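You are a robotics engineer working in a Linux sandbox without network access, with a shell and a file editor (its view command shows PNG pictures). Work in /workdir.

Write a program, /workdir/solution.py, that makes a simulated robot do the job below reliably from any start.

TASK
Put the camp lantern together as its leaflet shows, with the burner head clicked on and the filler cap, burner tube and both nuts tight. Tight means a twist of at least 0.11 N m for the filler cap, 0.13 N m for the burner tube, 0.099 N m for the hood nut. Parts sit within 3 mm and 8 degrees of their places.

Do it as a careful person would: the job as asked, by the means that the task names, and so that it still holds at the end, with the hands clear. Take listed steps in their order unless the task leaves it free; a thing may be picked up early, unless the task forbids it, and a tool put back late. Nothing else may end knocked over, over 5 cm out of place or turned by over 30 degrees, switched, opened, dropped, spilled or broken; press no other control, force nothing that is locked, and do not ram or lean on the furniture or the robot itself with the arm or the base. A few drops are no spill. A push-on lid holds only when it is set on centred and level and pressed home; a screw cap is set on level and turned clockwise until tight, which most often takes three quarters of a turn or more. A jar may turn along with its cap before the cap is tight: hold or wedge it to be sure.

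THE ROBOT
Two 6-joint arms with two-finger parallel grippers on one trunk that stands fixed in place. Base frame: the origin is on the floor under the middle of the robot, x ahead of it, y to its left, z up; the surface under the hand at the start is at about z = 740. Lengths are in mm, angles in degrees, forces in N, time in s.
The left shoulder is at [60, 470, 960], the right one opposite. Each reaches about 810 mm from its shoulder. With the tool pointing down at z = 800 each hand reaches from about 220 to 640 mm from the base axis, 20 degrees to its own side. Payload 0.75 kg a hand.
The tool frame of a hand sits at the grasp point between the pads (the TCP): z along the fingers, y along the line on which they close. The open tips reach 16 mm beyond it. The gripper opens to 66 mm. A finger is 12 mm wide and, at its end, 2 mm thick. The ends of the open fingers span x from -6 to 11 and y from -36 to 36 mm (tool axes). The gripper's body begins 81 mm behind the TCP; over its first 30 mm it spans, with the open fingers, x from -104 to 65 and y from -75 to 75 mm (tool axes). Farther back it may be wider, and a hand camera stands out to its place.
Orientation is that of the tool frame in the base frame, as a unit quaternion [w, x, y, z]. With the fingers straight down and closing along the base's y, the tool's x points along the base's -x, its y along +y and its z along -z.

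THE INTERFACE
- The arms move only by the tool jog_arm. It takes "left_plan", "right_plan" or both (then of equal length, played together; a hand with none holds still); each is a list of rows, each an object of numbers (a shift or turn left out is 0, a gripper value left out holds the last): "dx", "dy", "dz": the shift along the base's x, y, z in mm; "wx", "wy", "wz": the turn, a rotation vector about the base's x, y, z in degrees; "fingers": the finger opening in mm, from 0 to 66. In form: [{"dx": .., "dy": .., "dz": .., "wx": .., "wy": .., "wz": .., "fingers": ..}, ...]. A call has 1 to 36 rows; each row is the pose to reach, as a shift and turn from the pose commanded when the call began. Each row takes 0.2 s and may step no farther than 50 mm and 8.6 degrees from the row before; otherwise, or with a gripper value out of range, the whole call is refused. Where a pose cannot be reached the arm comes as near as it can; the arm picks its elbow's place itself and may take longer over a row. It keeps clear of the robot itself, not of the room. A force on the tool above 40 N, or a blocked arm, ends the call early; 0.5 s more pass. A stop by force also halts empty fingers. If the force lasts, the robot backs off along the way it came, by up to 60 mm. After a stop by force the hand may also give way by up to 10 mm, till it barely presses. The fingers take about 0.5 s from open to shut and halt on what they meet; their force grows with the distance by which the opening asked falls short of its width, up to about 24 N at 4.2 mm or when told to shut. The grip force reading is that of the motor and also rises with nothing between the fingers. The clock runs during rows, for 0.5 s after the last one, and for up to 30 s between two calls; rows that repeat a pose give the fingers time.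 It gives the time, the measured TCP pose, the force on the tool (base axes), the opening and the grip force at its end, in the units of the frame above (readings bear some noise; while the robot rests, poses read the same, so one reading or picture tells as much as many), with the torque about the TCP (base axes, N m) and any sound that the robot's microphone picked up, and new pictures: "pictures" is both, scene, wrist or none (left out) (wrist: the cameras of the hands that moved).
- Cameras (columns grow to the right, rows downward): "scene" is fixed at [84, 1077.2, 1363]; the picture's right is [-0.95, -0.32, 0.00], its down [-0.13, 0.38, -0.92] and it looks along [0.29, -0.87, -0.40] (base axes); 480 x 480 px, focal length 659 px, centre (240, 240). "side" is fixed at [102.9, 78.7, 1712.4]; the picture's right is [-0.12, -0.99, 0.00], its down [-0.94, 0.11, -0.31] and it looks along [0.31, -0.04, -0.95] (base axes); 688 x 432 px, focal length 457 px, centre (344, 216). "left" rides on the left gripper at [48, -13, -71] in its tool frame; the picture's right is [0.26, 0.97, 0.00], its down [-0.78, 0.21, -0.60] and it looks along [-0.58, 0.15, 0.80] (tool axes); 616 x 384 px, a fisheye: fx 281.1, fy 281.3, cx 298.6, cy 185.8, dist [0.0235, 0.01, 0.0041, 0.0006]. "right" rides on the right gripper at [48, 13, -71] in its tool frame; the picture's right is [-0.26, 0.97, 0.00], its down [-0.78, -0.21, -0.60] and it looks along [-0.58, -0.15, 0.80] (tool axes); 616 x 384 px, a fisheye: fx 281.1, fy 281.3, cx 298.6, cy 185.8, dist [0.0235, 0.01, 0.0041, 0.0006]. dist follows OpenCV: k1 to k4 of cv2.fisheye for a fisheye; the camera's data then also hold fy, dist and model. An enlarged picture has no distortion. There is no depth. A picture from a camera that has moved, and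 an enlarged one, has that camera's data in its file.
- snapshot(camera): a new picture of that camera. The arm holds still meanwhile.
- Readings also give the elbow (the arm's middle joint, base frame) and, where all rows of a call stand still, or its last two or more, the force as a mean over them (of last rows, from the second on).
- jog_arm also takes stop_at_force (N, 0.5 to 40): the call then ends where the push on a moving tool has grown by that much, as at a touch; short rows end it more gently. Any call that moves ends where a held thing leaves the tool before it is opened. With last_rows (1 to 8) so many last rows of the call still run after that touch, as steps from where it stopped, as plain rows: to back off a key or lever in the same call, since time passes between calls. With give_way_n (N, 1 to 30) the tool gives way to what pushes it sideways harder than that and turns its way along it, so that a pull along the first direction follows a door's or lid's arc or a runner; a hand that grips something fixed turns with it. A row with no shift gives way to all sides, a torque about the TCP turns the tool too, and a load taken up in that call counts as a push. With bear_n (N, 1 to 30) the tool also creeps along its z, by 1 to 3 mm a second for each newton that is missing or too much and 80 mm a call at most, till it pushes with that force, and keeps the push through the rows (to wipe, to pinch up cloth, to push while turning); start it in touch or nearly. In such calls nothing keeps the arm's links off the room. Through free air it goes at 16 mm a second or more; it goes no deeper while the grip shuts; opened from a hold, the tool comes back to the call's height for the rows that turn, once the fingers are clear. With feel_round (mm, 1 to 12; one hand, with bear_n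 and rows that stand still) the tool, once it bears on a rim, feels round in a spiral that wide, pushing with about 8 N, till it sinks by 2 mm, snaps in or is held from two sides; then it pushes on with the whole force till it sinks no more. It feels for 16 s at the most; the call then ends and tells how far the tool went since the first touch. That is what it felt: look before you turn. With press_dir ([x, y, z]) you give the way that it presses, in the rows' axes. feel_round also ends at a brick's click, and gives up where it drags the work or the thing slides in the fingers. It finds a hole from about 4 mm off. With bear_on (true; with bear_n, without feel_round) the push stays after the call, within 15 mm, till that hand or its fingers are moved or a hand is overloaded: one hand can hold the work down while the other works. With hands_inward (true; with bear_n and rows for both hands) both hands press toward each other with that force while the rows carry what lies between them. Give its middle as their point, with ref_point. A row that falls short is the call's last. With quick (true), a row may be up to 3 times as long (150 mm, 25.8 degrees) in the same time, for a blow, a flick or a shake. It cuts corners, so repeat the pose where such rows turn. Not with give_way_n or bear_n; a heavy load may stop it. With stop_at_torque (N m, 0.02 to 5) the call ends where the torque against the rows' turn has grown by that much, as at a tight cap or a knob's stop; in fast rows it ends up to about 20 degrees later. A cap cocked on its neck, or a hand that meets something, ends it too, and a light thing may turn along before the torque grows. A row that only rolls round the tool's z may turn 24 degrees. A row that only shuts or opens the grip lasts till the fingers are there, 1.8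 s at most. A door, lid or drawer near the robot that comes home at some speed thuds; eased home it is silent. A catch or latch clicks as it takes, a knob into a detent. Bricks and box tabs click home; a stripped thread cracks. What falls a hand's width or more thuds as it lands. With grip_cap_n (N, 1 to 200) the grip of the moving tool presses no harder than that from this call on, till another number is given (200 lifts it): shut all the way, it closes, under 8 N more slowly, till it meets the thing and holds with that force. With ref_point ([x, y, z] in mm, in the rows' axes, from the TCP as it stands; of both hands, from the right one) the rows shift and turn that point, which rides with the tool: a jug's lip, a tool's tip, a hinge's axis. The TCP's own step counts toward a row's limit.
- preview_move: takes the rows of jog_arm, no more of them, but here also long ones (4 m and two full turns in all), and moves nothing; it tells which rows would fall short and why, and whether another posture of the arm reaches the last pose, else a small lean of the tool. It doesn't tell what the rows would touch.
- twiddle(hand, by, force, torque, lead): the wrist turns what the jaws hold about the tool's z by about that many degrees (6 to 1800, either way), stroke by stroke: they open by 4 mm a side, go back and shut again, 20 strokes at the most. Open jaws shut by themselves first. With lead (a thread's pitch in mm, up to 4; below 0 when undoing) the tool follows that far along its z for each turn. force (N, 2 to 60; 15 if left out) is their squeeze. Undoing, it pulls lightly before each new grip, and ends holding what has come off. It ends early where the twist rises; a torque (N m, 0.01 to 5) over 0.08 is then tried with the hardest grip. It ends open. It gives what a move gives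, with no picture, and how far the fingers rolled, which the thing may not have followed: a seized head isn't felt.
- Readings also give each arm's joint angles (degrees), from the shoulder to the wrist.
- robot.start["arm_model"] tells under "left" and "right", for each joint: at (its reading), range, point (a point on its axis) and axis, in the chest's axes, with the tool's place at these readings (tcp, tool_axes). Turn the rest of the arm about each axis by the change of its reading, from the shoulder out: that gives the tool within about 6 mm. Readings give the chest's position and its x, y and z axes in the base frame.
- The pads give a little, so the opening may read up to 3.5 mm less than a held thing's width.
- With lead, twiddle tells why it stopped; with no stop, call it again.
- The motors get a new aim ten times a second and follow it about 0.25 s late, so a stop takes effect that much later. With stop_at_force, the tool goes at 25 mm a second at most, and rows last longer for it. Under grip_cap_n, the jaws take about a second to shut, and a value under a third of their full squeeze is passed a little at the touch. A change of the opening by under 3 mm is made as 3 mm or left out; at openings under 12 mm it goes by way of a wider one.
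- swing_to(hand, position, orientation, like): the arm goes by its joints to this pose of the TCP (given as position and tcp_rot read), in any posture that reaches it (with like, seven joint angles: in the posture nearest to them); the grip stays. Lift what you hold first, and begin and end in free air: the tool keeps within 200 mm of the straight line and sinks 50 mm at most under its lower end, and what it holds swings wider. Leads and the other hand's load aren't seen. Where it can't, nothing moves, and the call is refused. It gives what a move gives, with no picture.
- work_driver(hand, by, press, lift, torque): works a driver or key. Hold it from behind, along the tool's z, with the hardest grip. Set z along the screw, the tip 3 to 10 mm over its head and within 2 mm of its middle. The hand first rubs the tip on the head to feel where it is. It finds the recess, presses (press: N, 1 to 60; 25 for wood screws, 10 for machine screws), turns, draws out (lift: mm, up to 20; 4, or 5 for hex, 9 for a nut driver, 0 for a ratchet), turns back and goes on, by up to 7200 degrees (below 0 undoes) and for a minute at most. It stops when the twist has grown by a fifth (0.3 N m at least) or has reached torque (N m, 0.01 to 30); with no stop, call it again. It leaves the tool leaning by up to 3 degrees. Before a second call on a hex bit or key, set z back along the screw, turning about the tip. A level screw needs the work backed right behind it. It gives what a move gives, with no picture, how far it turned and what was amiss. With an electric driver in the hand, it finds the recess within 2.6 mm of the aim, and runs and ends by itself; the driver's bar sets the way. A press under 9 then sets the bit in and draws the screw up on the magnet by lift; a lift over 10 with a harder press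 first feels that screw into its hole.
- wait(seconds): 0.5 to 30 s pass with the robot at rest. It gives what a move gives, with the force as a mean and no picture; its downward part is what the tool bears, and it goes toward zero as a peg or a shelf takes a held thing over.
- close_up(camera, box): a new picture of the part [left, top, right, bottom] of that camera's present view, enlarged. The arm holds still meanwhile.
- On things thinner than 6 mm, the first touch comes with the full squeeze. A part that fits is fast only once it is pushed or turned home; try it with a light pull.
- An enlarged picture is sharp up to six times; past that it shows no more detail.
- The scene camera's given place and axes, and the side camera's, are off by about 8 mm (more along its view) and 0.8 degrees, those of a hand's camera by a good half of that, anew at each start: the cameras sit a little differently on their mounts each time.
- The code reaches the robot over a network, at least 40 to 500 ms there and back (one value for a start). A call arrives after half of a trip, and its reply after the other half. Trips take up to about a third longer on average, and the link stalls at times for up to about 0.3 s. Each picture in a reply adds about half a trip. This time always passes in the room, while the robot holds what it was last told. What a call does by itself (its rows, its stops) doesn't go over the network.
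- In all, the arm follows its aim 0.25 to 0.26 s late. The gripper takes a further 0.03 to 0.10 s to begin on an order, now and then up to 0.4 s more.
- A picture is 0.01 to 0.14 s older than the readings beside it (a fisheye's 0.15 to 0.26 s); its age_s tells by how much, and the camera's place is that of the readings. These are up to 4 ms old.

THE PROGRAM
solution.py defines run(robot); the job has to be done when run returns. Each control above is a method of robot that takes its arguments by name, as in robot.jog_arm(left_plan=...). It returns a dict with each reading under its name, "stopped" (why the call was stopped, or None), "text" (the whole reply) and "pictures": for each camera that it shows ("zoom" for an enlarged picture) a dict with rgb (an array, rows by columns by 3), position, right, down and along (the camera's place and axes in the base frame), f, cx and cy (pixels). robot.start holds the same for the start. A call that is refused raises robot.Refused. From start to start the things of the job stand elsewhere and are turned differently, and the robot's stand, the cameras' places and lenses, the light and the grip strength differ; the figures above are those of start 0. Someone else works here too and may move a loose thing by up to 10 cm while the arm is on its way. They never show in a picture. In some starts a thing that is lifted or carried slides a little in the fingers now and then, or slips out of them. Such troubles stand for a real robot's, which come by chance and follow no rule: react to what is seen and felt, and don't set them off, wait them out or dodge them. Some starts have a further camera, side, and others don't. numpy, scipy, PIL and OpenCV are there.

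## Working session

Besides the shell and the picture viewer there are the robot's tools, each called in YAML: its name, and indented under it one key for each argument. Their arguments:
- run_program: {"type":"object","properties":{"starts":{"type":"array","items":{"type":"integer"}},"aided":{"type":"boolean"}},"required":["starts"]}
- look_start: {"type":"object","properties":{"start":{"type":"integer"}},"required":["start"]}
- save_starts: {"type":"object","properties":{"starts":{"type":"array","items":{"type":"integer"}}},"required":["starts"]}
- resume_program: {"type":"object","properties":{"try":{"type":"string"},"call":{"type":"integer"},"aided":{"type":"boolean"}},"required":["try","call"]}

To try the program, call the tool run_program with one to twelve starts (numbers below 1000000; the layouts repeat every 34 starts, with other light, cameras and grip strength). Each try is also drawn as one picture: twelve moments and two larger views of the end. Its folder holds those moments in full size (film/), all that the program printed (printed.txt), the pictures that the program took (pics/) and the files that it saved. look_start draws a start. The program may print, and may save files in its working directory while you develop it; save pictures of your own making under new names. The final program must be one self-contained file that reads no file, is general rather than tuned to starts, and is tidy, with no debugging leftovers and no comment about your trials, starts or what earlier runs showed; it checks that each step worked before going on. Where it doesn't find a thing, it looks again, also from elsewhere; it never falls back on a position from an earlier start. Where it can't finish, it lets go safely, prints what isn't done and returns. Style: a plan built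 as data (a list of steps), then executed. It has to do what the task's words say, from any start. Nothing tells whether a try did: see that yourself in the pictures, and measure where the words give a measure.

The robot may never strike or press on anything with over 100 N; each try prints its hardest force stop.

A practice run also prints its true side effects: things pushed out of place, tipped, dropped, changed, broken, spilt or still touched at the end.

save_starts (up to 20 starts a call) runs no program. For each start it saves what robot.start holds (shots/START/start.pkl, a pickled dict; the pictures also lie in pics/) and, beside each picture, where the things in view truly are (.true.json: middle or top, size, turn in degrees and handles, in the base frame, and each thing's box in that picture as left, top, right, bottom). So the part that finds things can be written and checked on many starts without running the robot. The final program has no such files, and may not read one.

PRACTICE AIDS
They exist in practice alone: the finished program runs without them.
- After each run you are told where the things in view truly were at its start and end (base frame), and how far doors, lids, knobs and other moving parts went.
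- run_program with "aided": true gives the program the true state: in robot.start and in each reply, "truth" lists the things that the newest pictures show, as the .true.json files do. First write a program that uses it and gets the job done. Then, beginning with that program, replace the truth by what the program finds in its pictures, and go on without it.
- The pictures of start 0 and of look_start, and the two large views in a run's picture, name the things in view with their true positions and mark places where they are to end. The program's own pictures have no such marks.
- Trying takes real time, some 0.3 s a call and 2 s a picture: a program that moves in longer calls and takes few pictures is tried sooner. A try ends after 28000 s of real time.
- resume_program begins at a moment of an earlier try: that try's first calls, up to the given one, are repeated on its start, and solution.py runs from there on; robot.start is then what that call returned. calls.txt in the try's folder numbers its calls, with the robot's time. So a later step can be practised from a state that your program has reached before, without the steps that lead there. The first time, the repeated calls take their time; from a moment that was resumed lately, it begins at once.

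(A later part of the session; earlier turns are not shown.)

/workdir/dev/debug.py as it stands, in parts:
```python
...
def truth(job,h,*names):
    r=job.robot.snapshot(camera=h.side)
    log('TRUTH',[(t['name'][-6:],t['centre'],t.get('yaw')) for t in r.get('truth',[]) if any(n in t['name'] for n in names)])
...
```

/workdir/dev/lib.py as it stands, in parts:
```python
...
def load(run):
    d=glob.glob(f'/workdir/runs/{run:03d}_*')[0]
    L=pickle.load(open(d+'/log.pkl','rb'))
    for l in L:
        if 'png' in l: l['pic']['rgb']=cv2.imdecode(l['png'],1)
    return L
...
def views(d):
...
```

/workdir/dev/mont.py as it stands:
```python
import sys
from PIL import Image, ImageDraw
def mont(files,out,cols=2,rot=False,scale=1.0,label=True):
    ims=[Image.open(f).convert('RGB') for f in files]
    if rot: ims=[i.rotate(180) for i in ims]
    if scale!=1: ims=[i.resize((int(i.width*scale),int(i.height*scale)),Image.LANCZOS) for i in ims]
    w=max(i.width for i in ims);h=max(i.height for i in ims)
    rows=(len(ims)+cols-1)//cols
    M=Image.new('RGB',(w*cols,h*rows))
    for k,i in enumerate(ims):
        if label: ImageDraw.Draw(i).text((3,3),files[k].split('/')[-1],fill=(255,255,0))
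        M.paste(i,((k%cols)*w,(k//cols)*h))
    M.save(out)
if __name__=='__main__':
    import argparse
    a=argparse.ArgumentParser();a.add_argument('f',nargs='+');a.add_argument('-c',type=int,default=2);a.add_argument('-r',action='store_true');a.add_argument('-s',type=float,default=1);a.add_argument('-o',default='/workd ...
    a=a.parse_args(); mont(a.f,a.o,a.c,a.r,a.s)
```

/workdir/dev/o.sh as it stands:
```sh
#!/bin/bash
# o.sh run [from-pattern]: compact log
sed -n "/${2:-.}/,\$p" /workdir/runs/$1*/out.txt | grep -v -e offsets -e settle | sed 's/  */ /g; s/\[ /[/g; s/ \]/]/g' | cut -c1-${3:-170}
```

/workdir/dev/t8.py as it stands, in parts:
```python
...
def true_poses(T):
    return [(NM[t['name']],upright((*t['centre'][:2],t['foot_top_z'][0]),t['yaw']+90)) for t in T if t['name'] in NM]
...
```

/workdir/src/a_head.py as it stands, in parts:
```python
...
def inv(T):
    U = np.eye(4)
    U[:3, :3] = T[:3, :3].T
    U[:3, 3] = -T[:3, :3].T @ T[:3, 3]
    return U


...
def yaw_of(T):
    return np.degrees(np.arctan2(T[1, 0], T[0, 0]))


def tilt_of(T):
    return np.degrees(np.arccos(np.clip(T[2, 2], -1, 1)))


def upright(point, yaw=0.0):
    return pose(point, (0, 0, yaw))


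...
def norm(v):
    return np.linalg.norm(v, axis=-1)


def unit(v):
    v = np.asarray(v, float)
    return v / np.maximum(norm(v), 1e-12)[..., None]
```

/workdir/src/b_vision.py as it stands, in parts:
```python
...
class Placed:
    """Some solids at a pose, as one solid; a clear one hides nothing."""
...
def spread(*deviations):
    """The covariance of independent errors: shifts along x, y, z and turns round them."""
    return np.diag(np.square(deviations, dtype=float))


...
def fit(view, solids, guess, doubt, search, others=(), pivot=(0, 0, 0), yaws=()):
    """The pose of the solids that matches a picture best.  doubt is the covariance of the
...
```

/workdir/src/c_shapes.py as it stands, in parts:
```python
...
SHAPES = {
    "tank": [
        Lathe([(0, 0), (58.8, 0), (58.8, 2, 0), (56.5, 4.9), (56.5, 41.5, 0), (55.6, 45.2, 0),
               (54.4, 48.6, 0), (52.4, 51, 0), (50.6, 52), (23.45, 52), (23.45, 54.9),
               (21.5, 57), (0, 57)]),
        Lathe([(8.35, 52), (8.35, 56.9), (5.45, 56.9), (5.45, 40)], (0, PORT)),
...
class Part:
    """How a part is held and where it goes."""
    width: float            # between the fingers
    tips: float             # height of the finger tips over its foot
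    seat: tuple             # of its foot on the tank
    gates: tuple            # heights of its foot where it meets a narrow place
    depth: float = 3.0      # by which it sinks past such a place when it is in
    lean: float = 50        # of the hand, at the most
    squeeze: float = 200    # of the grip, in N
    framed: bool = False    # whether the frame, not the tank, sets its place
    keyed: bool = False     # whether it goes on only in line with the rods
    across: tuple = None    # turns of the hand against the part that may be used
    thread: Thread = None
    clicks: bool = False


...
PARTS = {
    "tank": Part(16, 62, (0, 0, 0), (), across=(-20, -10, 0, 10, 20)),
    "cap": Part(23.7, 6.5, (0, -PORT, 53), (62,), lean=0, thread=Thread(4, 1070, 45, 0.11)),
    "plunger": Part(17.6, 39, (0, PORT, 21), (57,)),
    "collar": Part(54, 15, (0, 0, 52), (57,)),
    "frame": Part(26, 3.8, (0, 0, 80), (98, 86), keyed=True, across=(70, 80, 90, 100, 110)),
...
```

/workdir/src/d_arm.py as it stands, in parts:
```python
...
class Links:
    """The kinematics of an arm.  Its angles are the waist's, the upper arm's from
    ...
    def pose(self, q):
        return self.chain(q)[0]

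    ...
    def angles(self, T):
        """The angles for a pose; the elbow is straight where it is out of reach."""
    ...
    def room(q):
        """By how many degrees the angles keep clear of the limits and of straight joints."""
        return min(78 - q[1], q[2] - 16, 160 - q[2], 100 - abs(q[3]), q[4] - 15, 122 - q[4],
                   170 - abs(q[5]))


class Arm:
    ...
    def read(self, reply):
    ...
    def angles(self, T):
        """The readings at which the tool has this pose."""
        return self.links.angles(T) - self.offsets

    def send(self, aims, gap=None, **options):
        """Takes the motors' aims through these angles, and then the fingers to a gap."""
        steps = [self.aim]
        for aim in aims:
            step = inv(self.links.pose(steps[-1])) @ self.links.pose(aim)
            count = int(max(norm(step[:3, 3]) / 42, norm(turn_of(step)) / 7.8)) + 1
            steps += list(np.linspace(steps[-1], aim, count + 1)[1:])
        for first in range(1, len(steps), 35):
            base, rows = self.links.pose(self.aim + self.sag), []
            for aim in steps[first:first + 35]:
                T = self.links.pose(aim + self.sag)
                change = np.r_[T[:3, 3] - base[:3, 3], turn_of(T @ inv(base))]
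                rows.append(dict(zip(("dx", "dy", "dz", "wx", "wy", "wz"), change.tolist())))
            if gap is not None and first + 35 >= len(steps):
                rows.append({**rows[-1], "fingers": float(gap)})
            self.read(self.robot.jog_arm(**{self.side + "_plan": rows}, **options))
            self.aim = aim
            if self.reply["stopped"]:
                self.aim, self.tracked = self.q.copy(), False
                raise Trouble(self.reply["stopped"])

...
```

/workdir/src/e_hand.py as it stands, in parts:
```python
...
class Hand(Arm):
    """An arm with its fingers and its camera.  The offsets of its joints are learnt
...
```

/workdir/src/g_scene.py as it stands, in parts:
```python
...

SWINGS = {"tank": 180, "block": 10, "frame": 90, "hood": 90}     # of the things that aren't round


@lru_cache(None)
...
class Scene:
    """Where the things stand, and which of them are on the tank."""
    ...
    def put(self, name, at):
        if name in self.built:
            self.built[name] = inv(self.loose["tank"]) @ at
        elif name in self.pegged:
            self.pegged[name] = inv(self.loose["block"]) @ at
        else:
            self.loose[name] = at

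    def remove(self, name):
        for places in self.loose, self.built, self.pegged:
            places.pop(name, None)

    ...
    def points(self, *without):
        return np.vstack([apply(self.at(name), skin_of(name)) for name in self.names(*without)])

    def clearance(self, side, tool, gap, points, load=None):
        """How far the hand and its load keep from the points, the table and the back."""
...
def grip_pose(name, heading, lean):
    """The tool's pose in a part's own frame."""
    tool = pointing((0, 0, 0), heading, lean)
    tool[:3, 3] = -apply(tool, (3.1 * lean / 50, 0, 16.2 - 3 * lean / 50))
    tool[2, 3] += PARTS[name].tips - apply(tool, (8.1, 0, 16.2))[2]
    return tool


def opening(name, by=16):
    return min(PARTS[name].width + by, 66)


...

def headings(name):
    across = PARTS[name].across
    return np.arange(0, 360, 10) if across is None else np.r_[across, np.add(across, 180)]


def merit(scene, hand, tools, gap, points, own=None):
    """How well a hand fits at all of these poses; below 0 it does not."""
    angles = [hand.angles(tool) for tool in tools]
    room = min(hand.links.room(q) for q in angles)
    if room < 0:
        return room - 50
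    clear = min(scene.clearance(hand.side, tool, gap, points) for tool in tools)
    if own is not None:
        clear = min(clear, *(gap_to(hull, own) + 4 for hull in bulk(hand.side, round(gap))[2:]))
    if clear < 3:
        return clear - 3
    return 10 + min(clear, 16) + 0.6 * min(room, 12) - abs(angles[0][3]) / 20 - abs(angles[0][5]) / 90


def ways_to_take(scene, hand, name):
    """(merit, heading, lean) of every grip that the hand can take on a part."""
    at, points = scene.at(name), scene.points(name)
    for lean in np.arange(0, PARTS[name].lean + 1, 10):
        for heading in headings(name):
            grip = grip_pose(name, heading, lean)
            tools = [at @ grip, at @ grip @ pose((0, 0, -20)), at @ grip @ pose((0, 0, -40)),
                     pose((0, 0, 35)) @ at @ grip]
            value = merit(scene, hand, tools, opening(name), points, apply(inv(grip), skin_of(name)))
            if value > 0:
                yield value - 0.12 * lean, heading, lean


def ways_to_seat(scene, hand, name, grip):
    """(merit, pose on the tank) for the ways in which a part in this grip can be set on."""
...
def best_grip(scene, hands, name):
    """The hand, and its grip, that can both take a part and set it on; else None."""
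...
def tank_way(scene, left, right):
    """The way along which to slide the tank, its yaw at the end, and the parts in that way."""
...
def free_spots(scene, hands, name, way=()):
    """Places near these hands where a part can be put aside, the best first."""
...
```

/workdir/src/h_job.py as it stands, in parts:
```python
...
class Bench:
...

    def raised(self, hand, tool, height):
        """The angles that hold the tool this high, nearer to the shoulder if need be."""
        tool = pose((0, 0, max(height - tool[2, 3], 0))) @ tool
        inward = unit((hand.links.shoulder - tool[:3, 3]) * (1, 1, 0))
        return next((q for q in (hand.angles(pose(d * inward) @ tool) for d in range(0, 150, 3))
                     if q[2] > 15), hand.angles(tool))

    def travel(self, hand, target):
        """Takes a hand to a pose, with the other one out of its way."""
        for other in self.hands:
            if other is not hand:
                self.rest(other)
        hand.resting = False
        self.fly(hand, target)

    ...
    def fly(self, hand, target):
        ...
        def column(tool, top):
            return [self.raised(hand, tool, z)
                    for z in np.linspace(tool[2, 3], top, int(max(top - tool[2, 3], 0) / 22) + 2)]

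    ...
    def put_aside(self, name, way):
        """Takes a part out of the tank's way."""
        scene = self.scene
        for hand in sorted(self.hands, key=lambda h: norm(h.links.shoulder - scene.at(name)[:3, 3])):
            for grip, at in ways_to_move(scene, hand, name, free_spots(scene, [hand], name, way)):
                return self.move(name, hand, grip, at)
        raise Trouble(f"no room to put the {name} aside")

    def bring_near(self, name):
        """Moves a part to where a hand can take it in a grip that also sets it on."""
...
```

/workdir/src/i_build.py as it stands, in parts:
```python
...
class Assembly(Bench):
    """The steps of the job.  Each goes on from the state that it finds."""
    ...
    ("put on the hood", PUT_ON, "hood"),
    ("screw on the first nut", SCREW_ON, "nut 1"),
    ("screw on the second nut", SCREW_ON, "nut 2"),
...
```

```bash
cd /workdir/runs/037_start100; python3 ../../dev/mont.py v1008* v1031* v1076* v1312* v1354* v1412* v1444* v1446* v1469_tr* -c 3 -s 0.62; cd ../..; dev/o.sh 037_start100 '^\[1431 ' 100 | sed '/second nut/q' | grep -v -e 'grip [1-9]' -e alight | tail -12
```

```text
(no output)
```

View /workdir/dev/m.png

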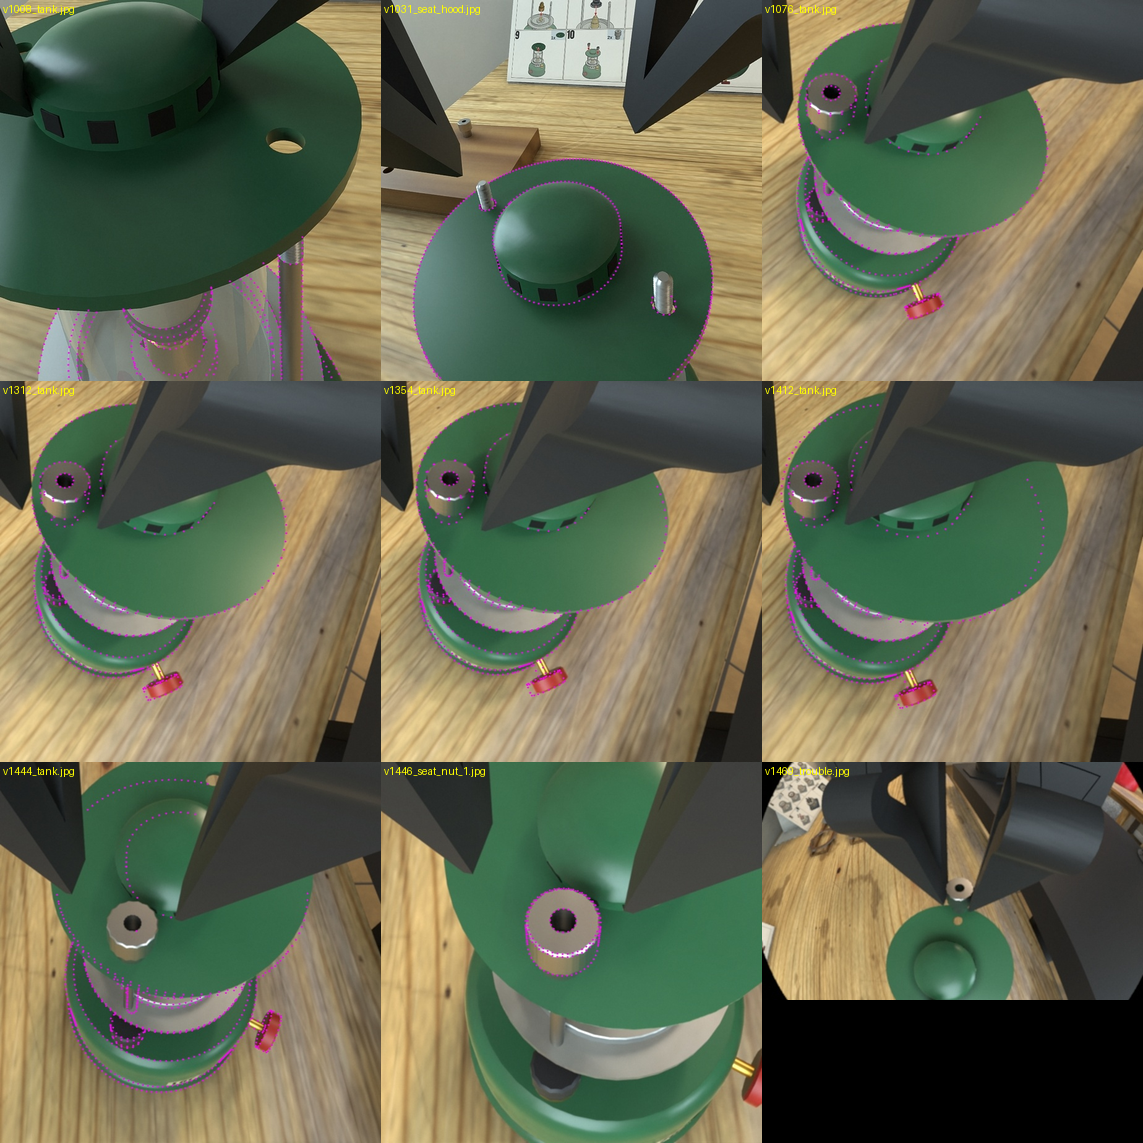

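```bash
cd /workdir; cat dev/lib.py | head -40; cat > dev/n1.py <<'E'
import sys,re; sys.path.insert(0,'dev')
from lib import *
for run in sys.argv[1:]:
    log=open(f'runs/{run}/out.txt').read(); log=log[log.index('first nut'):].split('second nut')[0]
    tot=0;last=0;cnt={}
    for l in log.split('\n'):
        m=re.match(r'\[(\d+) .*turned (\d+)',l)
        if 'TROUBLE' in l and 'tight' in l: last=1400
        if m: t=int(m[2]); tot+=max(t-last,0); last=t; cnt[int(m[1])]=tot
    out=[]
    for d,v in views(run):
        if d['tag']!='tank' or 'nut 1' not in d['built'] or d['call']<min(cnt) or d['call']>max(cnt)+8: continue
        n=cnt[max(k for k in cnt if k<d['call'])]
        if n<1500 and n%440: continue
        T=d['found']; hood=T@d['built']['hood']; nut=T@d['built']['nut 1']
        h=fit(v,SHAPES['hood'],hood,spread(1,1,2,3,3,1),5,[Placed(SHAPES['nut'],nut)],(0,29,0))
        f=fit(v,SHAPES['nut'],nut,spread(.5,.5,3,1,1,.1),4,[Placed(SHAPES['hood'],h.at)],(0,0,15))
        r=inv(T)@h.at
        out.append('%d: z%.1f t%.1f'%(n,(inv(T)@f.at)[2,3],r[1,2]*57.3))
    print(run,' | '.join(out))
E
python3 dev/n1.py 037_start100 037_start102 037_start106 037_start108
```

```text
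import sys,pickle,json,glob,os
sys.path.insert(0,'/workdir/dev')
for _f in sorted(glob.glob('/workdir/src/*.py')): exec(compile(open(_f).read(),_f,'exec'))
np.set_printoptions(suppress=True,linewidth=200,precision=2)
def load(run):
    d=glob.glob(f'/workdir/runs/{run:03d}_*')[0]
    L=pickle.load(open(d+'/log.pkl','rb'))
    for l in L:
        if 'png' in l: l['pic']['rgb']=cv2.imdecode(l['png'],1)
    return L
def draw(p,things,others=(),sp=5.0,z=1,cols=((255,0,255),(0,255,255),(255,255,0),(0,255,0)),crop=None,gain=1.0):
    im=cv2.resize((p.rgb*float(gain)).clip(0,255).astype('u1'),None,fx=z,fy=z,interpolation=cv2.INTER_CUBIC)
    for i,t in enumerate(things):
        x,_,_=p.visible_edges(t,[o for o in list(things)+list(others) if o is not t],sp)
        for u in (p.project(x)+.5)*z-.5: cv2.circle(im,(int(u[0]*8),int(u[1]*8)),5,cols[i%len(cols)],-1,cv2.LINE_AA,3)
    if crop is not None: im=im[int(crop[1]*z):int(crop[3]*z),int(crop[0]*z):int(crop[2]*z)]
    return im
def show(ims,cols=3,rot=True,out='/workdir/dev/m.png',s=1.0,labels=None):
    h=max(i.shape[0] for i in ims);w=max(i.shape[1] for i in ims)
    M=np.zeros((h*((len(ims)+cols-1)//cols),w*cols,3),'u1')
    for k,i in enumerate(ims):
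        i=np.ascontiguousarray(i[::-1,::-1] if rot else i)
        if labels: cv2.putText(i,str(labels[k]),(4,22),0,0.7,(255,255,0),2)
        M[k//cols*h:k//cols*h+i.shape[0],k%cols*w:k%cols*w+i.shape[1]]=i
    if s!=1: M=cv2.resize(M,None,fx=s,fy=s,interpolation=cv2.INTER_AREA)
    cv2.imwrite(out,M[...,::-1])
def rays(p,uv):
    uv=np.asarray(uv,float)
    return unit(np.concatenate([(uv-p.centre)/p.f,np.ones(uv.shape[:-1]+(1,))],-1))@p.at[:3,:3].T
def views(d):
    out=[]
    d=d if isinstance(d,str) else glob.glob(f'/workdir/runs/{d:03d}_*')[0]
    f=open(d+'/views.pkl','rb')
    while True:
        try: v=pickle.load(f)
        except EOFError: break
        p=Picture(dict(rgb=cv2.imdecode(v['png'],1),f=v['f'][0],fy=v['f'][1],cx=v['centre'][0]+.5,cy=v['centre'][1]+.5,dist=v['dist']),v['at'])
        p.__dict__.update({k:x for k,x in v.items() if k not in('png','f','centre','dist','at')})
        if 'gap' in v: p.screens=[Placed(finger_bodies(v['gap']),v['tool'])]
        out.append(p)Traceback (most recent call last):
  File "/workdir/dev/n1.py", line 11, in <module>
    for d,v in views(run):
               ~~~~~^^^^^
  File "/workdir/dev/lib.py", line 33, in views
    f=open(d+'/views.pkl','rb')
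FileNotFoundError: [Errno 2] No such file or directory: '037_start100/views.pkl'
```

```bash
cd /workdir; sed -i "s/d=d if isinstance(d,str) else glob/d='\/workdir\/runs\/'+d.split('runs\/')[-1] if isinstance(d,str) else glob/" dev/lib.py; sed -i "s/for d,v in views(run):/for v in views(run):\n        d=v.__dict__/" dev/n1.py; python3 dev/n1.py 037_start100 037_start102 037_start106 037_start108
```

```text
037_start100 440: z157.7 t-0.0 | 880: z156.5 t0.1 | 1320: z155.6 t0.0 | 1536: z155.0 t0.0 | 1644: z154.7 t0.0 | 1752: z154.6 t0.0 | 1860: z154.6 t0.0 | 1968: z154.1 t0.0 | 2076: z153.9 t0.1 | 2112: z153.4 t0.7 | 2112: z153.4 t0.6 | 2112: z153.9 t0.0 | 2220: z153.7 t1.9 | 2328: z153.6 t6.2 | 2436: z153.4 t8.9 | 2546: z153.4 t11.9 | 2654: z153.1 t11.0 | 2698: z153.0 t1.6
037_start102 440: z157.3 t0.2 | 880: z156.8 t0.4 | 1320: z154.4 t0.3 | 1536: z154.0 t0.3 | 1644: z154.0 t0.4 | 1752: z154.3 t0.4 | 1860: z153.7 t0.4 | 1968: z153.4 t0.3 | 2076: z153.3 t0.5 | 2100: z153.3 t0.2 | 2100: z153.4 t0.2 | 2100: z153.4 t0.2 | 2100: z153.7 t0.1 | 2208: z153.9 t1.8 | 2316: z153.6 t6.3 | 2424: z153.4 t10.2 | 2532: z153.1 t11.0 | 2640: z153.1 t15.0 | 2748: z153.1 t3.9 | 2801: z153.1 t2.2 | 2801: z153.1 t3.0 | 2801: z152.9 t-0.2 | 2909: z152.9 t-1.6 | 3009: z158.2 t-1.8
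037_start106 440: z157.2 t0.1 | 880: z156.1 t-0.0 | 1320: z155.1 t-0.2 | 1536: z154.5 t-0.3 | 1644: z154.3 t-0.4 | 1752: z154.2 t-0.4 | 1860: z153.9 t-0.5 | 1968: z153.7 t-0.5 | 2076: z153.4 t-0.5 | 2112: z154.4 t-0.2 | 2112: z154.5 t-0.2 | 2112: z153.5 t-0.4 | 2220: z153.5 t0.3 | 2328: z153.5 t3.8 | 2436: z153.2 t6.8 | 2546: z152.9 t11.9 | 2654: z152.5 t12.3 | 2764: z152.4 t15.4 | 2813: z153.2 t5.0 | 2813: z152.9 t5.0 | 2813: z152.4 t16.7 | 2902: z153.3 t2.8
037_start108 440: z157.3 t0.1 | 880: z156.0 t0.2 | 1320: z155.0 t0.1 | 1536: z154.5 t0.1 | 1644: z155.0 t0.2 | 1752: z154.2 t0.1 | 1860: z154.1 t0.1 | 1968: z153.9 t0.1 | 2076: z154.0 t0.1 | 2112: z154.3 t-0.2 | 2112: z154.5 t-0.2 | 2112: z153.6 t-0.3 | 2220: z153.4 t0.6 | 2328: z153.5 t5.4 | 2436: z153.3 t3.4 | 2544: z153.2 t3.9 | 2652: z153.3 t2.2 | 2760: z153.1 t0.5 | 2821: z153.3 t7.4 | 2821: z153.3 t5.5 | 2821: z153.3 t5.4 | 2821: z153.3 t3.1 | 2843: z157.1 t0.6
```

```bash
cd /workdir; cat > dev/tw.py <<'E'
import sys,re,glob
# tw.py RUN [n] : last twists of each screwing, with the tank's yaw change
N=int(sys.argv[2]) if len(sys.argv)>2 else 12
for d in sorted(glob.glob(f'/workdir/runs/{sys.argv[1]}*')):
    for sec in open(d+'/out.txt').read().split('=========')[1:]:
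        t=re.findall(r'turned (-?\d+) twist (\S+) lag (\S+) Fz (\S+) tips \[ *\S+ +\S+ +([-\d.]+)',sec)
        if not t or (len(sys.argv)>3 and sys.argv[3] not in sec.split('\n')[0]): continue
        y=re.findall(r'look tank share.*?\] (\S+) step',sec)
        print(d[-3:],sec.split('\n')[0][-6:],t[-1][0],' '.join('%d'%round(100*float(x[1])) for x in t[-N:]),'| z',t[-1][4],'yaw',y[1] if len(y)>1 else '',y[-2],y[-1])
E
python3 dev/tw.py 037 12 cap; python3 dev/tw.py 037 14 tube; dev/o.sh 037_start106 '=== screw on the burner' 130 | sed '/click on/q' | grep -e turned -e 'look tank' | sed 's/^\[\([0-9]*\) [0-9]*s\]//; s/step.*//; s/share//; s/look tank  \([0-9.]*\) n [0-9]* at/L/; s/turned //; s/twist //; s/tips //; s/lag //; s/Fz //' | awk '$1=="L"{if(p)print;next} $1>1400{p=1} p' | head -48 | paste - - - | cut -c1-170
```

```text
100 er cap 1089 7 5 0 8 6 5 2 7 17 19 22 30 | z 6.8 yaw -19.2 -18.5 -19.6
101 er cap 1072 6 0 1 2 2 -1 1 2 -1 21 17 21 | z 4.21 yaw -20.7 -18.8 -18.6
102 er cap 1089 6 1 2 4 4 2 2 13 11 21 21 26 | z 3.5 yaw -20.4 -18.1 -21.5
103 er cap 1077 6 3 7 5 6 5 7 6 13 16 24 24 | z 7.05 yaw -21.2 -21.9 -22.9
104 er cap 1084 4 5 3 4 4 3 -1 5 11 22 21 26 | z 7.84 yaw -20.0 -20.0 -22.7
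105 er cap 1089 3 2 4 3 4 6 3 12 18 21 14 18 | z 2.04 yaw -19.6 -18.3 -18.1
106 er cap 1089 1 0 3 4 3 10 7 12 27 19 17 14 | z 5.28 yaw -19.4 -18.7 -18.4
107 er cap 1089 -2 7 7 7 2 11 7 10 17 19 15 21 | z 3.27 yaw -20.2 -18.6 -18.6
108 er cap 1077 2 2 8 5 6 5 6 8 13 17 22 22 | z 2.71 yaw -52.8 -50.6 -50.3
109 er cap 1094 3 2 7 3 4 5 6 15 16 20 17 30 | z 4.94 yaw -20.1 -23.2 -24.2
100 r tube 1523 6 2 1 2 2 2 8 14 16 5 9 29 25 31 | z 4.3 yaw -19.5 -19.9 -19.8
101 r tube 1544 15 19 25 18 8 22 16 13 6 4 26 18 20 23 | z 6.19 yaw -18.8 -21.2 -19.8
102 r tube 1578 11 8 19 18 18 12 8 18 9 8 25 23 17 19 | z 0.34 yaw -22.1 -24.2 -23.1
103 r tube 1494 0 5 5 3 1 6 9 8 3 9 9 29 21 28 | z 3.98 yaw -21.8 -22.0 -22.0
104 r tube 1514 3 6 2 3 11 10 15 11 19 10 15 27 23 26 | z 6.57 yaw -23.9 -24.3 -24.1
105 r tube 1504 8 4 7 7 2 3 3 8 14 19 27 12 22 30 | z 5.08 yaw -22.1 -22.0 -23.3
106 r tube 1636 12 6 12 12 3 6 15 18 10 9 4 24 24 19 | z 3.41 yaw -23.5 -25.9 -25.7
108 r tube 1504 3 7 1 4 3 -1 3 1 8 17 20 18 22 18 | z 5.04 yaw -50.3 -51.7 -51.9
109 r tube 1499 6 5 6 5 3 5 8 3 12 10 25 29 14 21 | z 4.5 yaw -23.7 -24.4 -24.3
 1404 0.11 1.05 11.1 [0.16 -0.36 5.]	 L [293.52 69.09 739.9] -23.3 	 1416 0.04 0.74 4.9 [-0.16 -0.19 4.44]
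 1428 0.01 0.86 8.5 [-0.35 -0.25 4.38]	 1440 0.01 0.65 6.8 [-0.71 -0.28 4.53]	 1448 0.05 0.53 6.4 [-0.88 -0.24 4.47]
 1460 0.04 0.19 4.8 [-0.51 0.4 4.11]	 1472 0.05 0.55 3.9 [-0.64 0.49 3.93]	 1484 0.15 1.23 5.2 [-0.53 0.58 3.8]
 1489 0.17 1.34 4.9 [-0.82 0.68 3.61]	 L [293.23 69.26 739.98] -23.2 	 1494 0.11 0.54 7.3 [0.44 0.05 5.13]
 1506 0.18 0.99 10.1 [0.44 -0.28 4.24]	 1511 0.12 0.36 10.9 [-0.01 -0.5 3.34]	 1516 0.15 1.02 9.5 [-0.12 -0.46 2.82]
 1521 0.06 0.16 9.3 [0.02 -0.53 2.33]	 1533 0.16 0.77 10.1 [-0.29 -0.39 1.42]	 L [293.51 69.35 739.99] -23.3 
 1538 0.06 0.70 6.7 [0.32 0.14 4.23]	 1550 0.20 1.29 7.9 [0.1 0.09 3.65]	 1555 0.13 0.70 7.6 [0.07 0.11 3.15]
 1560 0.12 0.60 7.2 [0.08 0.05 2.55]	 1565 0.05 0.46 7.5 [0.08 -0.01 2.07]	 1577 0.23 1.03 8.6 [0.34 1.12 1.47]
 L [294.04 68.97 740.07] -23.5 	 1582 0.06 0.43 8.5 [-0.48 0.56 3.92]	 1594 0.19 1.18 8.8 [-0.88 1.81 3.42]
 1599 0.23 1.09 10.6 [-0.76 2.41 3.33]	 1604 0.15 0.58 11.0 [-0.49 3.1 3.12]	 1609 0.13 0.68 9.4 [0.02 3.88 2.6]
 1614 0.16 1.27 10.3 [0.42 4.35 2.36]	 1619 0.16 0.79 9.5 [0.85 4.99 2.3]	 L [293.95 68.87 740.02] -23.6 
 1624 0.04 0.06 7.5 [-0.54 1.38 5.59]	 1629 0.10 0.20 7.0 [-0.53 1.63 5.28]	 1641 0.18 0.70 8.3 [-0.63 2.69 4.8]
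 1646 0.12 0.55 9.4 [-0.13 3.51 4.8]	 1651 0.06 0.53 8.2 [0.33 4.7 3.57]	 1663 0.13 0.87 9.1 [1.78 6.55 3.11]
 1675 0.09 0.53 8.0 [-0.23 0.02 3.92]	 1687 0.14 0.90 7.2 [-0.47 0.07 2.81]	 1699 0.07 0.51 7.3 [-0.69 0.36 2.13]
 1707 0.13 0.78 8.2 [-0.37 0.91 1.12]	 L [293.78 68.64 739.97] -23.7 	 1719 0.12 0.67 5.5 [-0.94 1.17 5.96]
 1731 0.28 1.30 9.4 [-0.54 2.29 5.64]	 1736 0.08 0.81 10.1 [-0.24 2.85 5.64]	 1741 0.07 0.33 8.8 [0.34 3.67 5.35]
```

```bash
cd /workdir; dev/o.sh 037_start107 '=== put on the collar' 150 | sed '/Traceback/q' | sed 's/^\[\([0-9]*\) [0-9]*s\]/\1/; s/step.*//; s/share//'; grep -A22 -e '^--- 394' runs/037_start107/replies.txt | grep -v right_; python3 - <<'E'
import re,glob,numpy as np
for d in sorted(glob.glob('runs/03[67]*')):
    last=None;out=[]
    for l in open(d+'/out.txt'):
        if ' take ' in l: last=None
        m=re.match(r'\[(\d+).*?\] held (\w+).*?\[(.*?)\] \[(.*?)\]',l)
        if m:
            v=np.r_[np.array(m[3].split(),float),np.array(m[4].split(),float)]
            if last is not None and (np.linalg.norm((v-last)[:3])>0.9 or np.linalg.norm((v-last)[3:])>1.5): out.append((m[1],m[2],np.round(v-last,1).tolist()))
            last=v
    print(d,out)
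E
```

```text
378 ========= put on the collar
378 CHECKPOINT collar
378 take collar left lean 0 at [404.91 284.53]
379 grip 66 -> 65.5 0.0
382 look collar  0.84 n 672 at [404.08 285.01 739.71] -20.0 
385 look collar  0.83 n 831 at [405.16 285.26 740.01] -20.0 
389 alight [0.6 0.5 -0.5] [-0. 0. -0.2]
390 grip 0 -> 52.6 33.0
393 look held collar  0.85 n 754 at [406.98 282.84 766.79] -20.1 
393 held collar [-0.22 0.09 16.43] [0.07 -0.01 -57.3]
394 stopped jog_arm stopped in row 8 (left hand): the held thing left the tool; the commanded pose is now the measured one
394 TROUBLE Trouble('stopped in row 8 (left hand): the held thing left the tool; the commanded pose is now the measured one') | send < follow <
394 left collar gap 0.0 at [417.6 278.09 903.26]
397 grip 10.0 -> 10.1 0.1
398 untracked aim off [0. 0.16 0.07 -0.23 0.13 -0.16] sag [-0.11 -0.44 -0.8 0.26 -0.12 -0.41]
398 Traceback (most recent call last):
--- 394 jog_arm {'left_plan': 18}
time: 639.8
left_position: [415.7, 276.3, 901.9]
left_tcp_rot: [0.02, 0.3, 0.953, 0.034]
left_contact_force: [2.9, -2.1, 1.6]
left_torque: [0.14, 0.15, 0.04]
left_finger_gap: 0.0
left_grip_force: 25.7
left_joint angles: [30.8, 14.4, 0.0, 102.3, -4.9, 62.1, -2.0]
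left_elbow: [173.8, 402.0, 1236.1]
left joints allow a turn about the tool's z of: [170.0, -170.0]
chest position: [-0.1, 0.0, 960.0]
chest axes: [[1.0, 0.0, 0.0], [0.0, 1.0, 0.0], [0.0, 0.0, 1.0]]
stopped in row 8 (left hand): the held thing left the tool; the commanded pose is now the measured one
--- 395 wait {'seconds': 0.5}
runs/036_start0 []
runs/036_start1 []
runs/036_start23 [('369', 'plunger', [-0.4, -0.2, 2.7, 0.1, -0.3, 0.0]), ('418', 'collar', [0.7, 0.1, 1.4, -1.8, -0.1, 1.1]), ('462', 'frame', [-1.4, 0.1, 0.2, 0.5, 0.1, -0.1])]
runs/036_start4 []
runs/037_start100 []
runs/037_start101 []
runs/037_start102 []
runs/037_start103 []
runs/037_start104 []
runs/037_start105 []
runs/037_start106 []
runs/037_start107 []
runs/037_start108 [('472', 'tube', [-0.2, -0.0, 2.3, -0.2, -0.3, 0.0])]
runs/037_start109 [('348', 'collar', [1.0, -0.2, 2.9, -0.3, 0.2, 0.2]), ('393', 'frame', [-0.1, -0.0, 2.9, 0.1, 0.4, 0.0]), ('454', 'tube', [0.2, -0.1, 5.7, -0.3, 0.2, -0.0]), ('782', 'head', [0.5, 0.0, 1.8, 0.5, -0.1, -0.1])]
```

```bash
cd /workdir/runs/037_start107; ls v03[89]*; python3 ../../dev/mont.py v038*collar* v039* -c 3 -s 0.62
```

```text
v0382_collar.jpg
v0385_collar.jpg
v0393_held_collar.jpg
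v0394_trouble.jpg
```

View /workdir/dev/m.png

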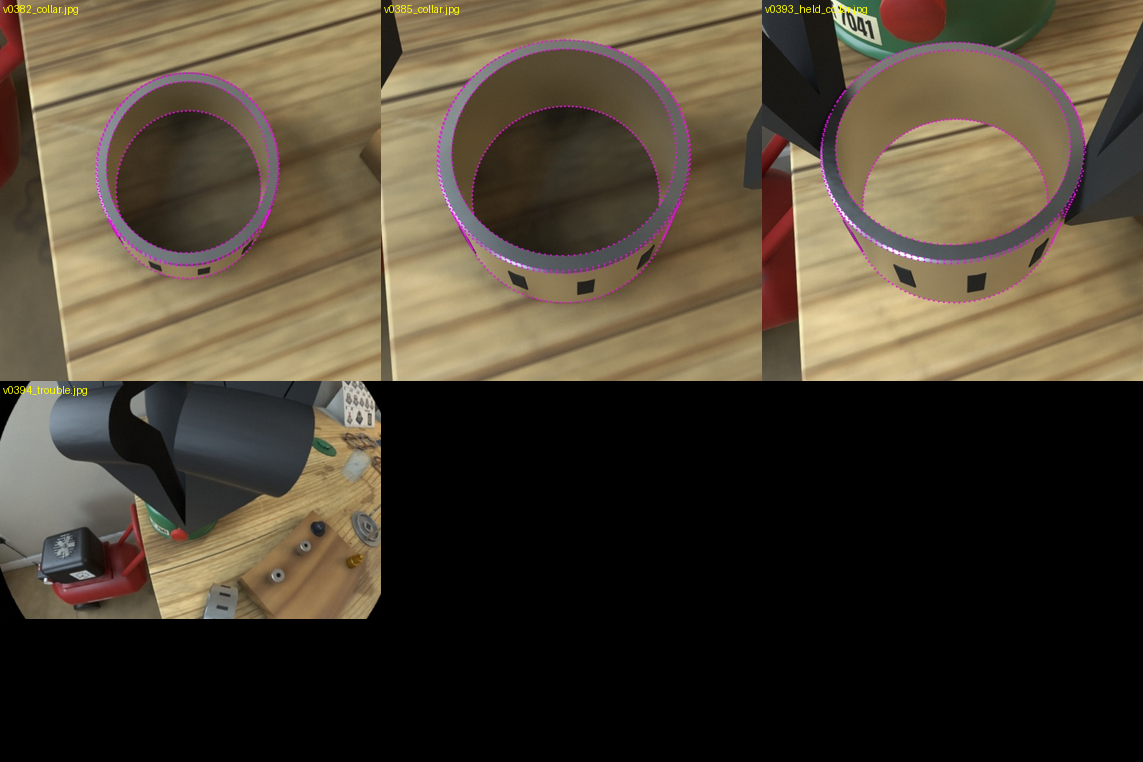

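```bash
cd /workdir; cat >> dev/lib.py <<'E'
class _R:
    start={}
def job_of(run,tag):
    st=pickle.load(open(f'/workdir/runs/{run}/ck_{tag}.pkl','rb'))
    job=Assembly.__new__(Assembly);job.scene=Scene();job.scene.__dict__.update(st['scene']);job.hands=[]
    for d in st['hands']:
        h=Hand.__new__(Hand);h.__dict__.update(d);h.links=Links.__new__(Links);h.links.__dict__=d['links'];job.hands.append(h)
    job.left,job.right=job.hands;return job
E
cat > dev/c1.py <<'E'
from lib import *
for run in ('037_start101','037_start105'):
    j=job_of(run,'mantle');sc=j.scene;h=j.left;name='mantle'
    at=sc.at(name);pts=sc.points(name);print(run,at[:2,3],'back',sc.back,'off',h.offsets,{n:sc.at(n)[:2,3].round() for n in sc.loose})
    print(sorted(ways_to_take(sc,h,name),reverse=True)[:4])
    for lean in (30,40,50,60):
        o=[]
        for hd in range(-70,20,10):
            g=grip_pose(name,hd-yaw_of(at),lean); tools=[at@g,at@g@pose((0,0,-20)),at@g@pose((0,0,-40)),pose((0,0,35))@at@g]
            o.append('%d/%d'%(min(h.links.room(h.angles(t)) for t in tools),min(sc.clearance('left',t,opening(name),pts) for t in tools)))
        print(lean,o)
    print([s[:2] for s in free_spots(sc,{h},name)])
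E
python3 dev/c1.py
```

```text
037_start101 [707.16 131.39] back 734.1566094232733 off [ 1.71  0.23 -1.16 -3.49 -0.12  0.28] {'block': array([517., 189.]), 'hood': array([ 660., -212.]), 'mantle': array([707., 131.]), 'globe': array([ 533., -276.]), 'tank': array([293.,  70.])}
[]
30 ['-14/13', '-14/15', '-14/15', '-14/15', '-14/15', '-14/15', '-14/15', '-14/15', '-14/15']
40 ['-15/13', '-15/15', '-15/15', '-8/15', '-6/13', '-6/9', '-11/9', '-15/11', '-15/11']
50 ['-18/11', '-14/14', '-4/14', '-1/11', '-6/3', '-2/0', '-2/-2', '-8/-2', '-18/5']
60 ['-20/-2', '-9/-2', '-3/-2', '-11/-2', '-59/-8', '-36/-11', '-4/-8', '-6/-12', '-17/-2']
[array([380., 170.]), array([370., 205.]), array([335., 195.]), array([365., 240.]), array([395., 135.]), array([365., 275.]), array([330., 230.]), array([300., 200.])]
037_start105 [697.46 132.86] back 732.3622388056538 off [ 1.26 -0.07 -0.38 -2.3   0.24  1.68] {'tank': array([308.,  54.]), 'block': array([503., 238.]), 'hood': array([ 668., -139.]), 'mantle': array([697., 133.]), 'globe': array([ 525., -222.])}
[]
30 ['-15/15', '-15/15', '-15/15', '-15/15', '-15/15', '-15/15', '-15/15', '-15/15', '-15/15']
40 ['-15/15', '-16/15', '-7/13', '-3/15', '-2/15', '-2/15', '-5/15', '-16/15', '-15/15']
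50 ['-18/14', '-7/14', '-1/2', '0/0', '-8/2', '-4/9', '0/14', '-4/14', '-18/14']
60 ['-21/-2', '-6/-2', '-1/-2', '-18/-11', '-64/-10', '-39/-4', '-7/-2', '-3/-2', '-11/-2']
[array([390., 160.]), array([370., 190.]), array([335., 185.]), array([350., 220.]), array([300., 185.]), array([410., 130.]), array([315., 220.]), array([265., 180.])]
```

```bash
cd /workdir; cat dev/p1.py; python3 - <<'E'
import pickle
s=pickle.load(open('/workdir/shots/0/start.pkl','rb'))
m=s['arm_model']['left']; print(m['range'])
import sys; sys.path.insert(0,'/workdir/dev')
from lib import *
L=Links(s,'left'); print(L.upper,L.fore,L.hand)
E
```

```text
from s1 import *
class R: pass
def mk(s):
    r=R();r.start=start(s);H=[Hand(r,h) for h in('left','right')]
    sc=Scene()
    for n,a in true_poses(truth(s)):
        if n=='tank' or n in('block','collar','frame','mantle','globe','hood'): sc.loose[n]=a
    if len(sc.loose)<7: print('missing',set(LOOKS)-set(sc.loose),end=' ')
    for n,at in ON_BLOCK.items(): sc.loose[n]=sc.loose['block']@pose(at)
    sc.back=sc.points()[:,0].max()+15
    return sc,H
if __name__=='__main__':
  for s in [int(a) for a in sys.argv[1:]] or range(34):
    t=time.time();sc,H=mk(s)
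    way,TURN,block=tank_way(sc,*H)
    out=f"{s} {way[-1].astype(int)} {TURN:.0f} len {norm(np.diff(way,axis=0)).sum():.0f} {block} "
    for n in block:
        h=H[int(sc.at(n)[1,3]<0)];p=next(free_spots(sc,h,n,way));sc.loose[n]=upright(p,yaw_of(sc.loose[n]));out+=f'->{p[:2].astype(int)}'
    w=[max(ways_to_take(sc,h,'tank'),default=None) for h in H];out+=' tank '+' '.join('-' if x is None else f'{x[1]}/{x[2]}' for x in w)
    sc.loose['tank']=upright((*way[-1],740),TURN)
    for n in list(PARTS)[1:]:
        if n in sc.loose:
            b=best_grip(sc,H,n)
            if b is None: out+=f' {n}:NONE'
            else:
                ln=180-tilt_of(b[1]);v=max(v for v,_ in ways_to_seat(sc,b[0],n,b[1]))
                if ln>1 or v<24: out+=f" {n}:{b[0].side[0]}{ln:.0f}"+(f'({v:.0f})' if v<24 else '')
            del sc.loose[n]
        sc.built[n]=pose(PARTS[n].seat)
    print(out,'%.0fs'%(time.time()-t),flush=True)
[[-175.0, 175.0], [-104.0, 70.0], [0.0, 0.0], [2.0, 178.0], [-175.0, 175.0], [-105.0, 126.0], [-175.0, 175.0]]
305.83055766224544 300.0832717763521 199.71725013127934
```

```bash
cd /workdir; sed -n 1,30p dev/s1.py | cut -c1-200; python3 - <<'E'
p='src/d_arm.py'; s=open(p).read()
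s=s.replace('''        return min(78 - q[1], q[2] - 16, 160 - q[2], 100 - abs(q[3]), q[4] - 15, 122 - q[4],
                   170 - abs(q[5]))
''','''        return min(78 - q[1], q[2] - 12, 160 - q[2], 100 - abs(q[3]), q[4] - 10, 122 - q[4],
                   170 - abs(q[5]))
''')
s=s.replace('''    def send(self, aims''','''    def raised(self, tool, height):
        """The angles that hold the tool this high, nearer to the shoulder if need be."""
        tool = pose((0, 0, max(height - tool[2, 3], 0))) @ tool
        inward = unit((self.links.shoulder - tool[:3, 3]) * (1, 1, 0))
        return next((q for q in (self.angles(pose(d * inward) @ tool) for d in range(0, 150, 3))
                     if q[2] > 15), self.angles(tool))

    def send(self, aims''')
open(p,'w').write(s)
p='src/h_job.py'; s=open(p).read()
a=s.index("    def raised(self"); b=s.index("    def travel(self")
s=s[:a]+s[b:]
s=s.replace("self.raised(hand, ","hand.raised(")
open(p,'w').write(s)
p='src/g_scene.py'; s=open(p).read()
s=s.replace('''    for lean in np.arange(0, PARTS[name].lean + 1, 10):
        for heading in headings(name):
            grip = grip_pose(name, heading, lean)
            tools = [at @ grip, at @ grip @ pose((0, 0, -20)), at @ grip @ pose((0, 0, -40)),
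                     pose((0, 0, 35)) @ at @ grip]
''','''    for lean in LEANS[LEANS <= PARTS[name].lean]:
        for heading in headings(name, 10 if lean < 35 else 5):
            grip = grip_pose(name, heading, lean)
            tools = [at @ grip @ pose((0, 0, -back)) for back in (0, 20, 40)]
            tools.append(pose((0, 0, 35 if name in scene.pegged else 5)) @ at @ grip)
''')
s=s.replace('''def headings(name):
    across = PARTS[name].across
    return np.arange(0, 360, 10) if''','''def headings(name, step):
    across = PARTS[name].across
    return np.arange(0, 360, step) if''')
s=s.replace('''     # of the things that aren't round
''','''     # of the things that aren't round
LEANS = np.array([0, 10, 20, 30, 35, 40, 45, 50, 55])
''')
s=s.replace("0.6 * min(room, 12)","0.6 * min(room, 16)")
open(p,'w').write(s)
p='src/c_shapes.py'; s=open(p).read()
s=s.replace("lean: float = 50 ","lean: float = 55 ")
open(p,'w').write(s)
E
cat > dev/p2.py <<'E'
from s1 import *
import time
class R: pass
class Dry(Assembly):
    def move(s,name,hand,grip,at): s.out+=f' MOVE {name}:{hand.side[0]}{180-tilt_of(grip):.0f}->{at[:2,3].astype(int)}'; s.scene.put(name,at)
def mk(s,noise,rng):
    r=R();r.start=start(s);j=Dry(r);sc=j.scene;j.out=''
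    for n,a in true_poses(truth(s)):
        if n=='tank' or n in('block','collar','frame','mantle','globe','hood'): sc.loose[n]=pose((*rng.normal(0,noise,2),0))@a
    for h in j.hands: h.offsets=rng.normal(0,noise/6,6)*(.3,.3,.5,1,.5,1)
    sc.back=sc.points()[:,0].max()+15
    return j
if __name__=='__main__':
  noise=float(sys.argv[1]);rng=np.random.default_rng(int(sys.argv[2]))
  for s in [int(a) for a in sys.argv[3:]] or range(34):
    t=time.time();j=mk(s,noise,rng);sc,H=j.scene,j.hands
    try:
        way,TURN,block=tank_way(sc,*H)
        j.out=f"{s} {way[-1].astype(int)} {TURN:.0f}"
        for n in block: j.put_aside(n,way)
        w=[max(ways_to_take(sc,h,'tank'),default=None) for h in H]
        if not any(w): j.out+=' TANK NONE'
        sc.loose['tank']=upright((*way[-1],740),TURN)
        for n in list(PARTS)[1:]:
            b=best_grip(sc,H,n)
            if b is None: j.bring_near(n); b=best_grip(sc,H,n)
            ln=180-tilt_of(b[1]);v=max(v for v,_ in ways_to_seat(sc,b[0],n,b[1]))
            if ln>32 or v<20: j.out+=f" {n}:{b[0].side[0]}{ln:.0f}"+(f'({v:.0f})' if v<20 else '')
            sc.remove(n); sc.built[n]=pose(PARTS[n].seat)
    except Trouble as e: j.out+=f' FAIL {e}'
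    print(j.out,'%.0fs'%(time.time()-t),flush=True)
E
cd dev; (python3 p2.py 6 0 $(seq 0 16) > /tmp/a.txt 2>&1 &  python3 p2.py 6 0 $(seq 17 33) > /tmp/b.txt 2>&1; wait); cat /tmp/a.txt /tmp/b.txt
```

```text
from lib import *
from layouts import truth,start
from t8 import true_poses,tool
import time
def allviews():
    for s in (0,5,19,23,26,28):
        for v in views(f'/workdir/runs/015_start{s}'): yield s,v
def startviews():
    for s in range(34):
        S=start(s)
        for h in('left','right'):
            d=S['pictures'][h];T=tool(S,h);p=Picture(d,camera_pose(d),[Placed(finger_bodies(66),T)]);p.tag=h;p.tool=T;p.gap=66
            yield s,p
def aligned(s,p):
    tp=true_poses(truth(s));O=pose((450,0,750))
    sol=[Placed(SHAPES[n],inv(O)@a) for n,a in tp if n!='globe']
    D=spread(20,20,8,3,3,3)
    f=fit([p],sol,O,D,search=40);f=fit([p],sol,f.at,D)
    return [(n,f.at@inv(O)@a) for n,a in tp],f.share
if __name__=='__main__':
    C={}
    for s,p in list(allviews())[::2]+list(startviews()):
        tp,sh=aligned(s,p)
        if sh<.5: continue
        L=np.log(p.rgb.astype('f4')+6)
        g=np.mgrid[300:700:10,-300:300:10,740:741].reshape(3,-1).T*1.;g=g[p.holds(p.project(g))];g=g[~p.screens[0].hides(g,p.eye)]
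        F=lambda c:np.stack([c.mean(-1),c[...,0]-c[...,1],c[...,2]-c[...,1]],-1)
        c=F(p.colours(p.project(g),L));t=np.median(c,0)
        C.setdefault('table',[]).append(t);C.setdefault('tablemad',[]).append(np.median(abs(c-t),0))
        for n,a in tp:
0 [475 255] -20 MOVE globe:r0->[265 -70] MOVE hood:r20->[285 -95] 24s
1 [295  40] -20 12s
2 [295  45] -20 10s
3 [305  45] -20 collar:l35 mantle:l45 hood:r35 8s
4 [285  80] -20 MOVE frame:r0->[ 330 -105] mantle:l35 11s
5 [530 255] -20 MOVE collar:l0->[400 285] MOVE globe:r0->[265 -45] MOVE hood:r20->[285 -75] 27s
6 [285 -25] -55 14s
7 [305  45] -20 mantle:l35 10s
8 [285  75] -20 MOVE frame:r0->[ 340 -110] 13s
9 [305  45] -20 12s
10 [305  45] -20 collar:l35 hood:r35 9s
11 [305  45] -20 11s
12 [305  45] -20 mantle:l55 hood:r40 8s
13 [305  45] -20 mantle:l40 10s
14 [305  45] -20 mantle:l40 11s
15 [290  35] -20 FAIL no hand can bring the mantle near 8s
16 [305  45] -20 MOVE frame:r0->[ 340 -150] 12s
17 [285  55] -20 MOVE frame:r10->[ 400 -290] collar:l35 mantle:l35 10s
18 [285  25] -20 MOVE frame:r0->[ 415 -165] mantle:l40 11s
19 [285   0] -20 MOVE frame:r0->[ 405 -205] 12s
20 [310  45] -20 MOVE frame:r0->[ 290 -135] 11s
21 [305  45] -20 collar:l35 hood:r35 8s
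22 [285  55] -20 12s
23 [305  45] -20 mantle:l40 9s
24 [510 195] -20 MOVE mantle:l0->[410 300] MOVE globe:r0->[265 -50] MOVE hood:r20->[285 -70] 28s
25 [285  25] -20 MOVE frame:r10->[ 345 -160] hood:r35 11s
26 [315 255] -20 MOVE frame:r0->[280 -85] MOVE globe:r0->[265 -60] MOVE hood:r30->[285 -90] 24s
27 [300  40] -20 12s
28 [305  45] -20 hood:r35 10s
29 [305  45] -20 collar:l35 hood:r40 9s
30 [300  40] -20 11s
31 [285 -25] -55 MOVE frame:r0->[ 400 -220] collar:l35 hood:r35 11s
32 [305  45] -20 collar:l35 hood:r35 10s
33 [285  55] -20 collar:l35 mantle:l45 9s
```

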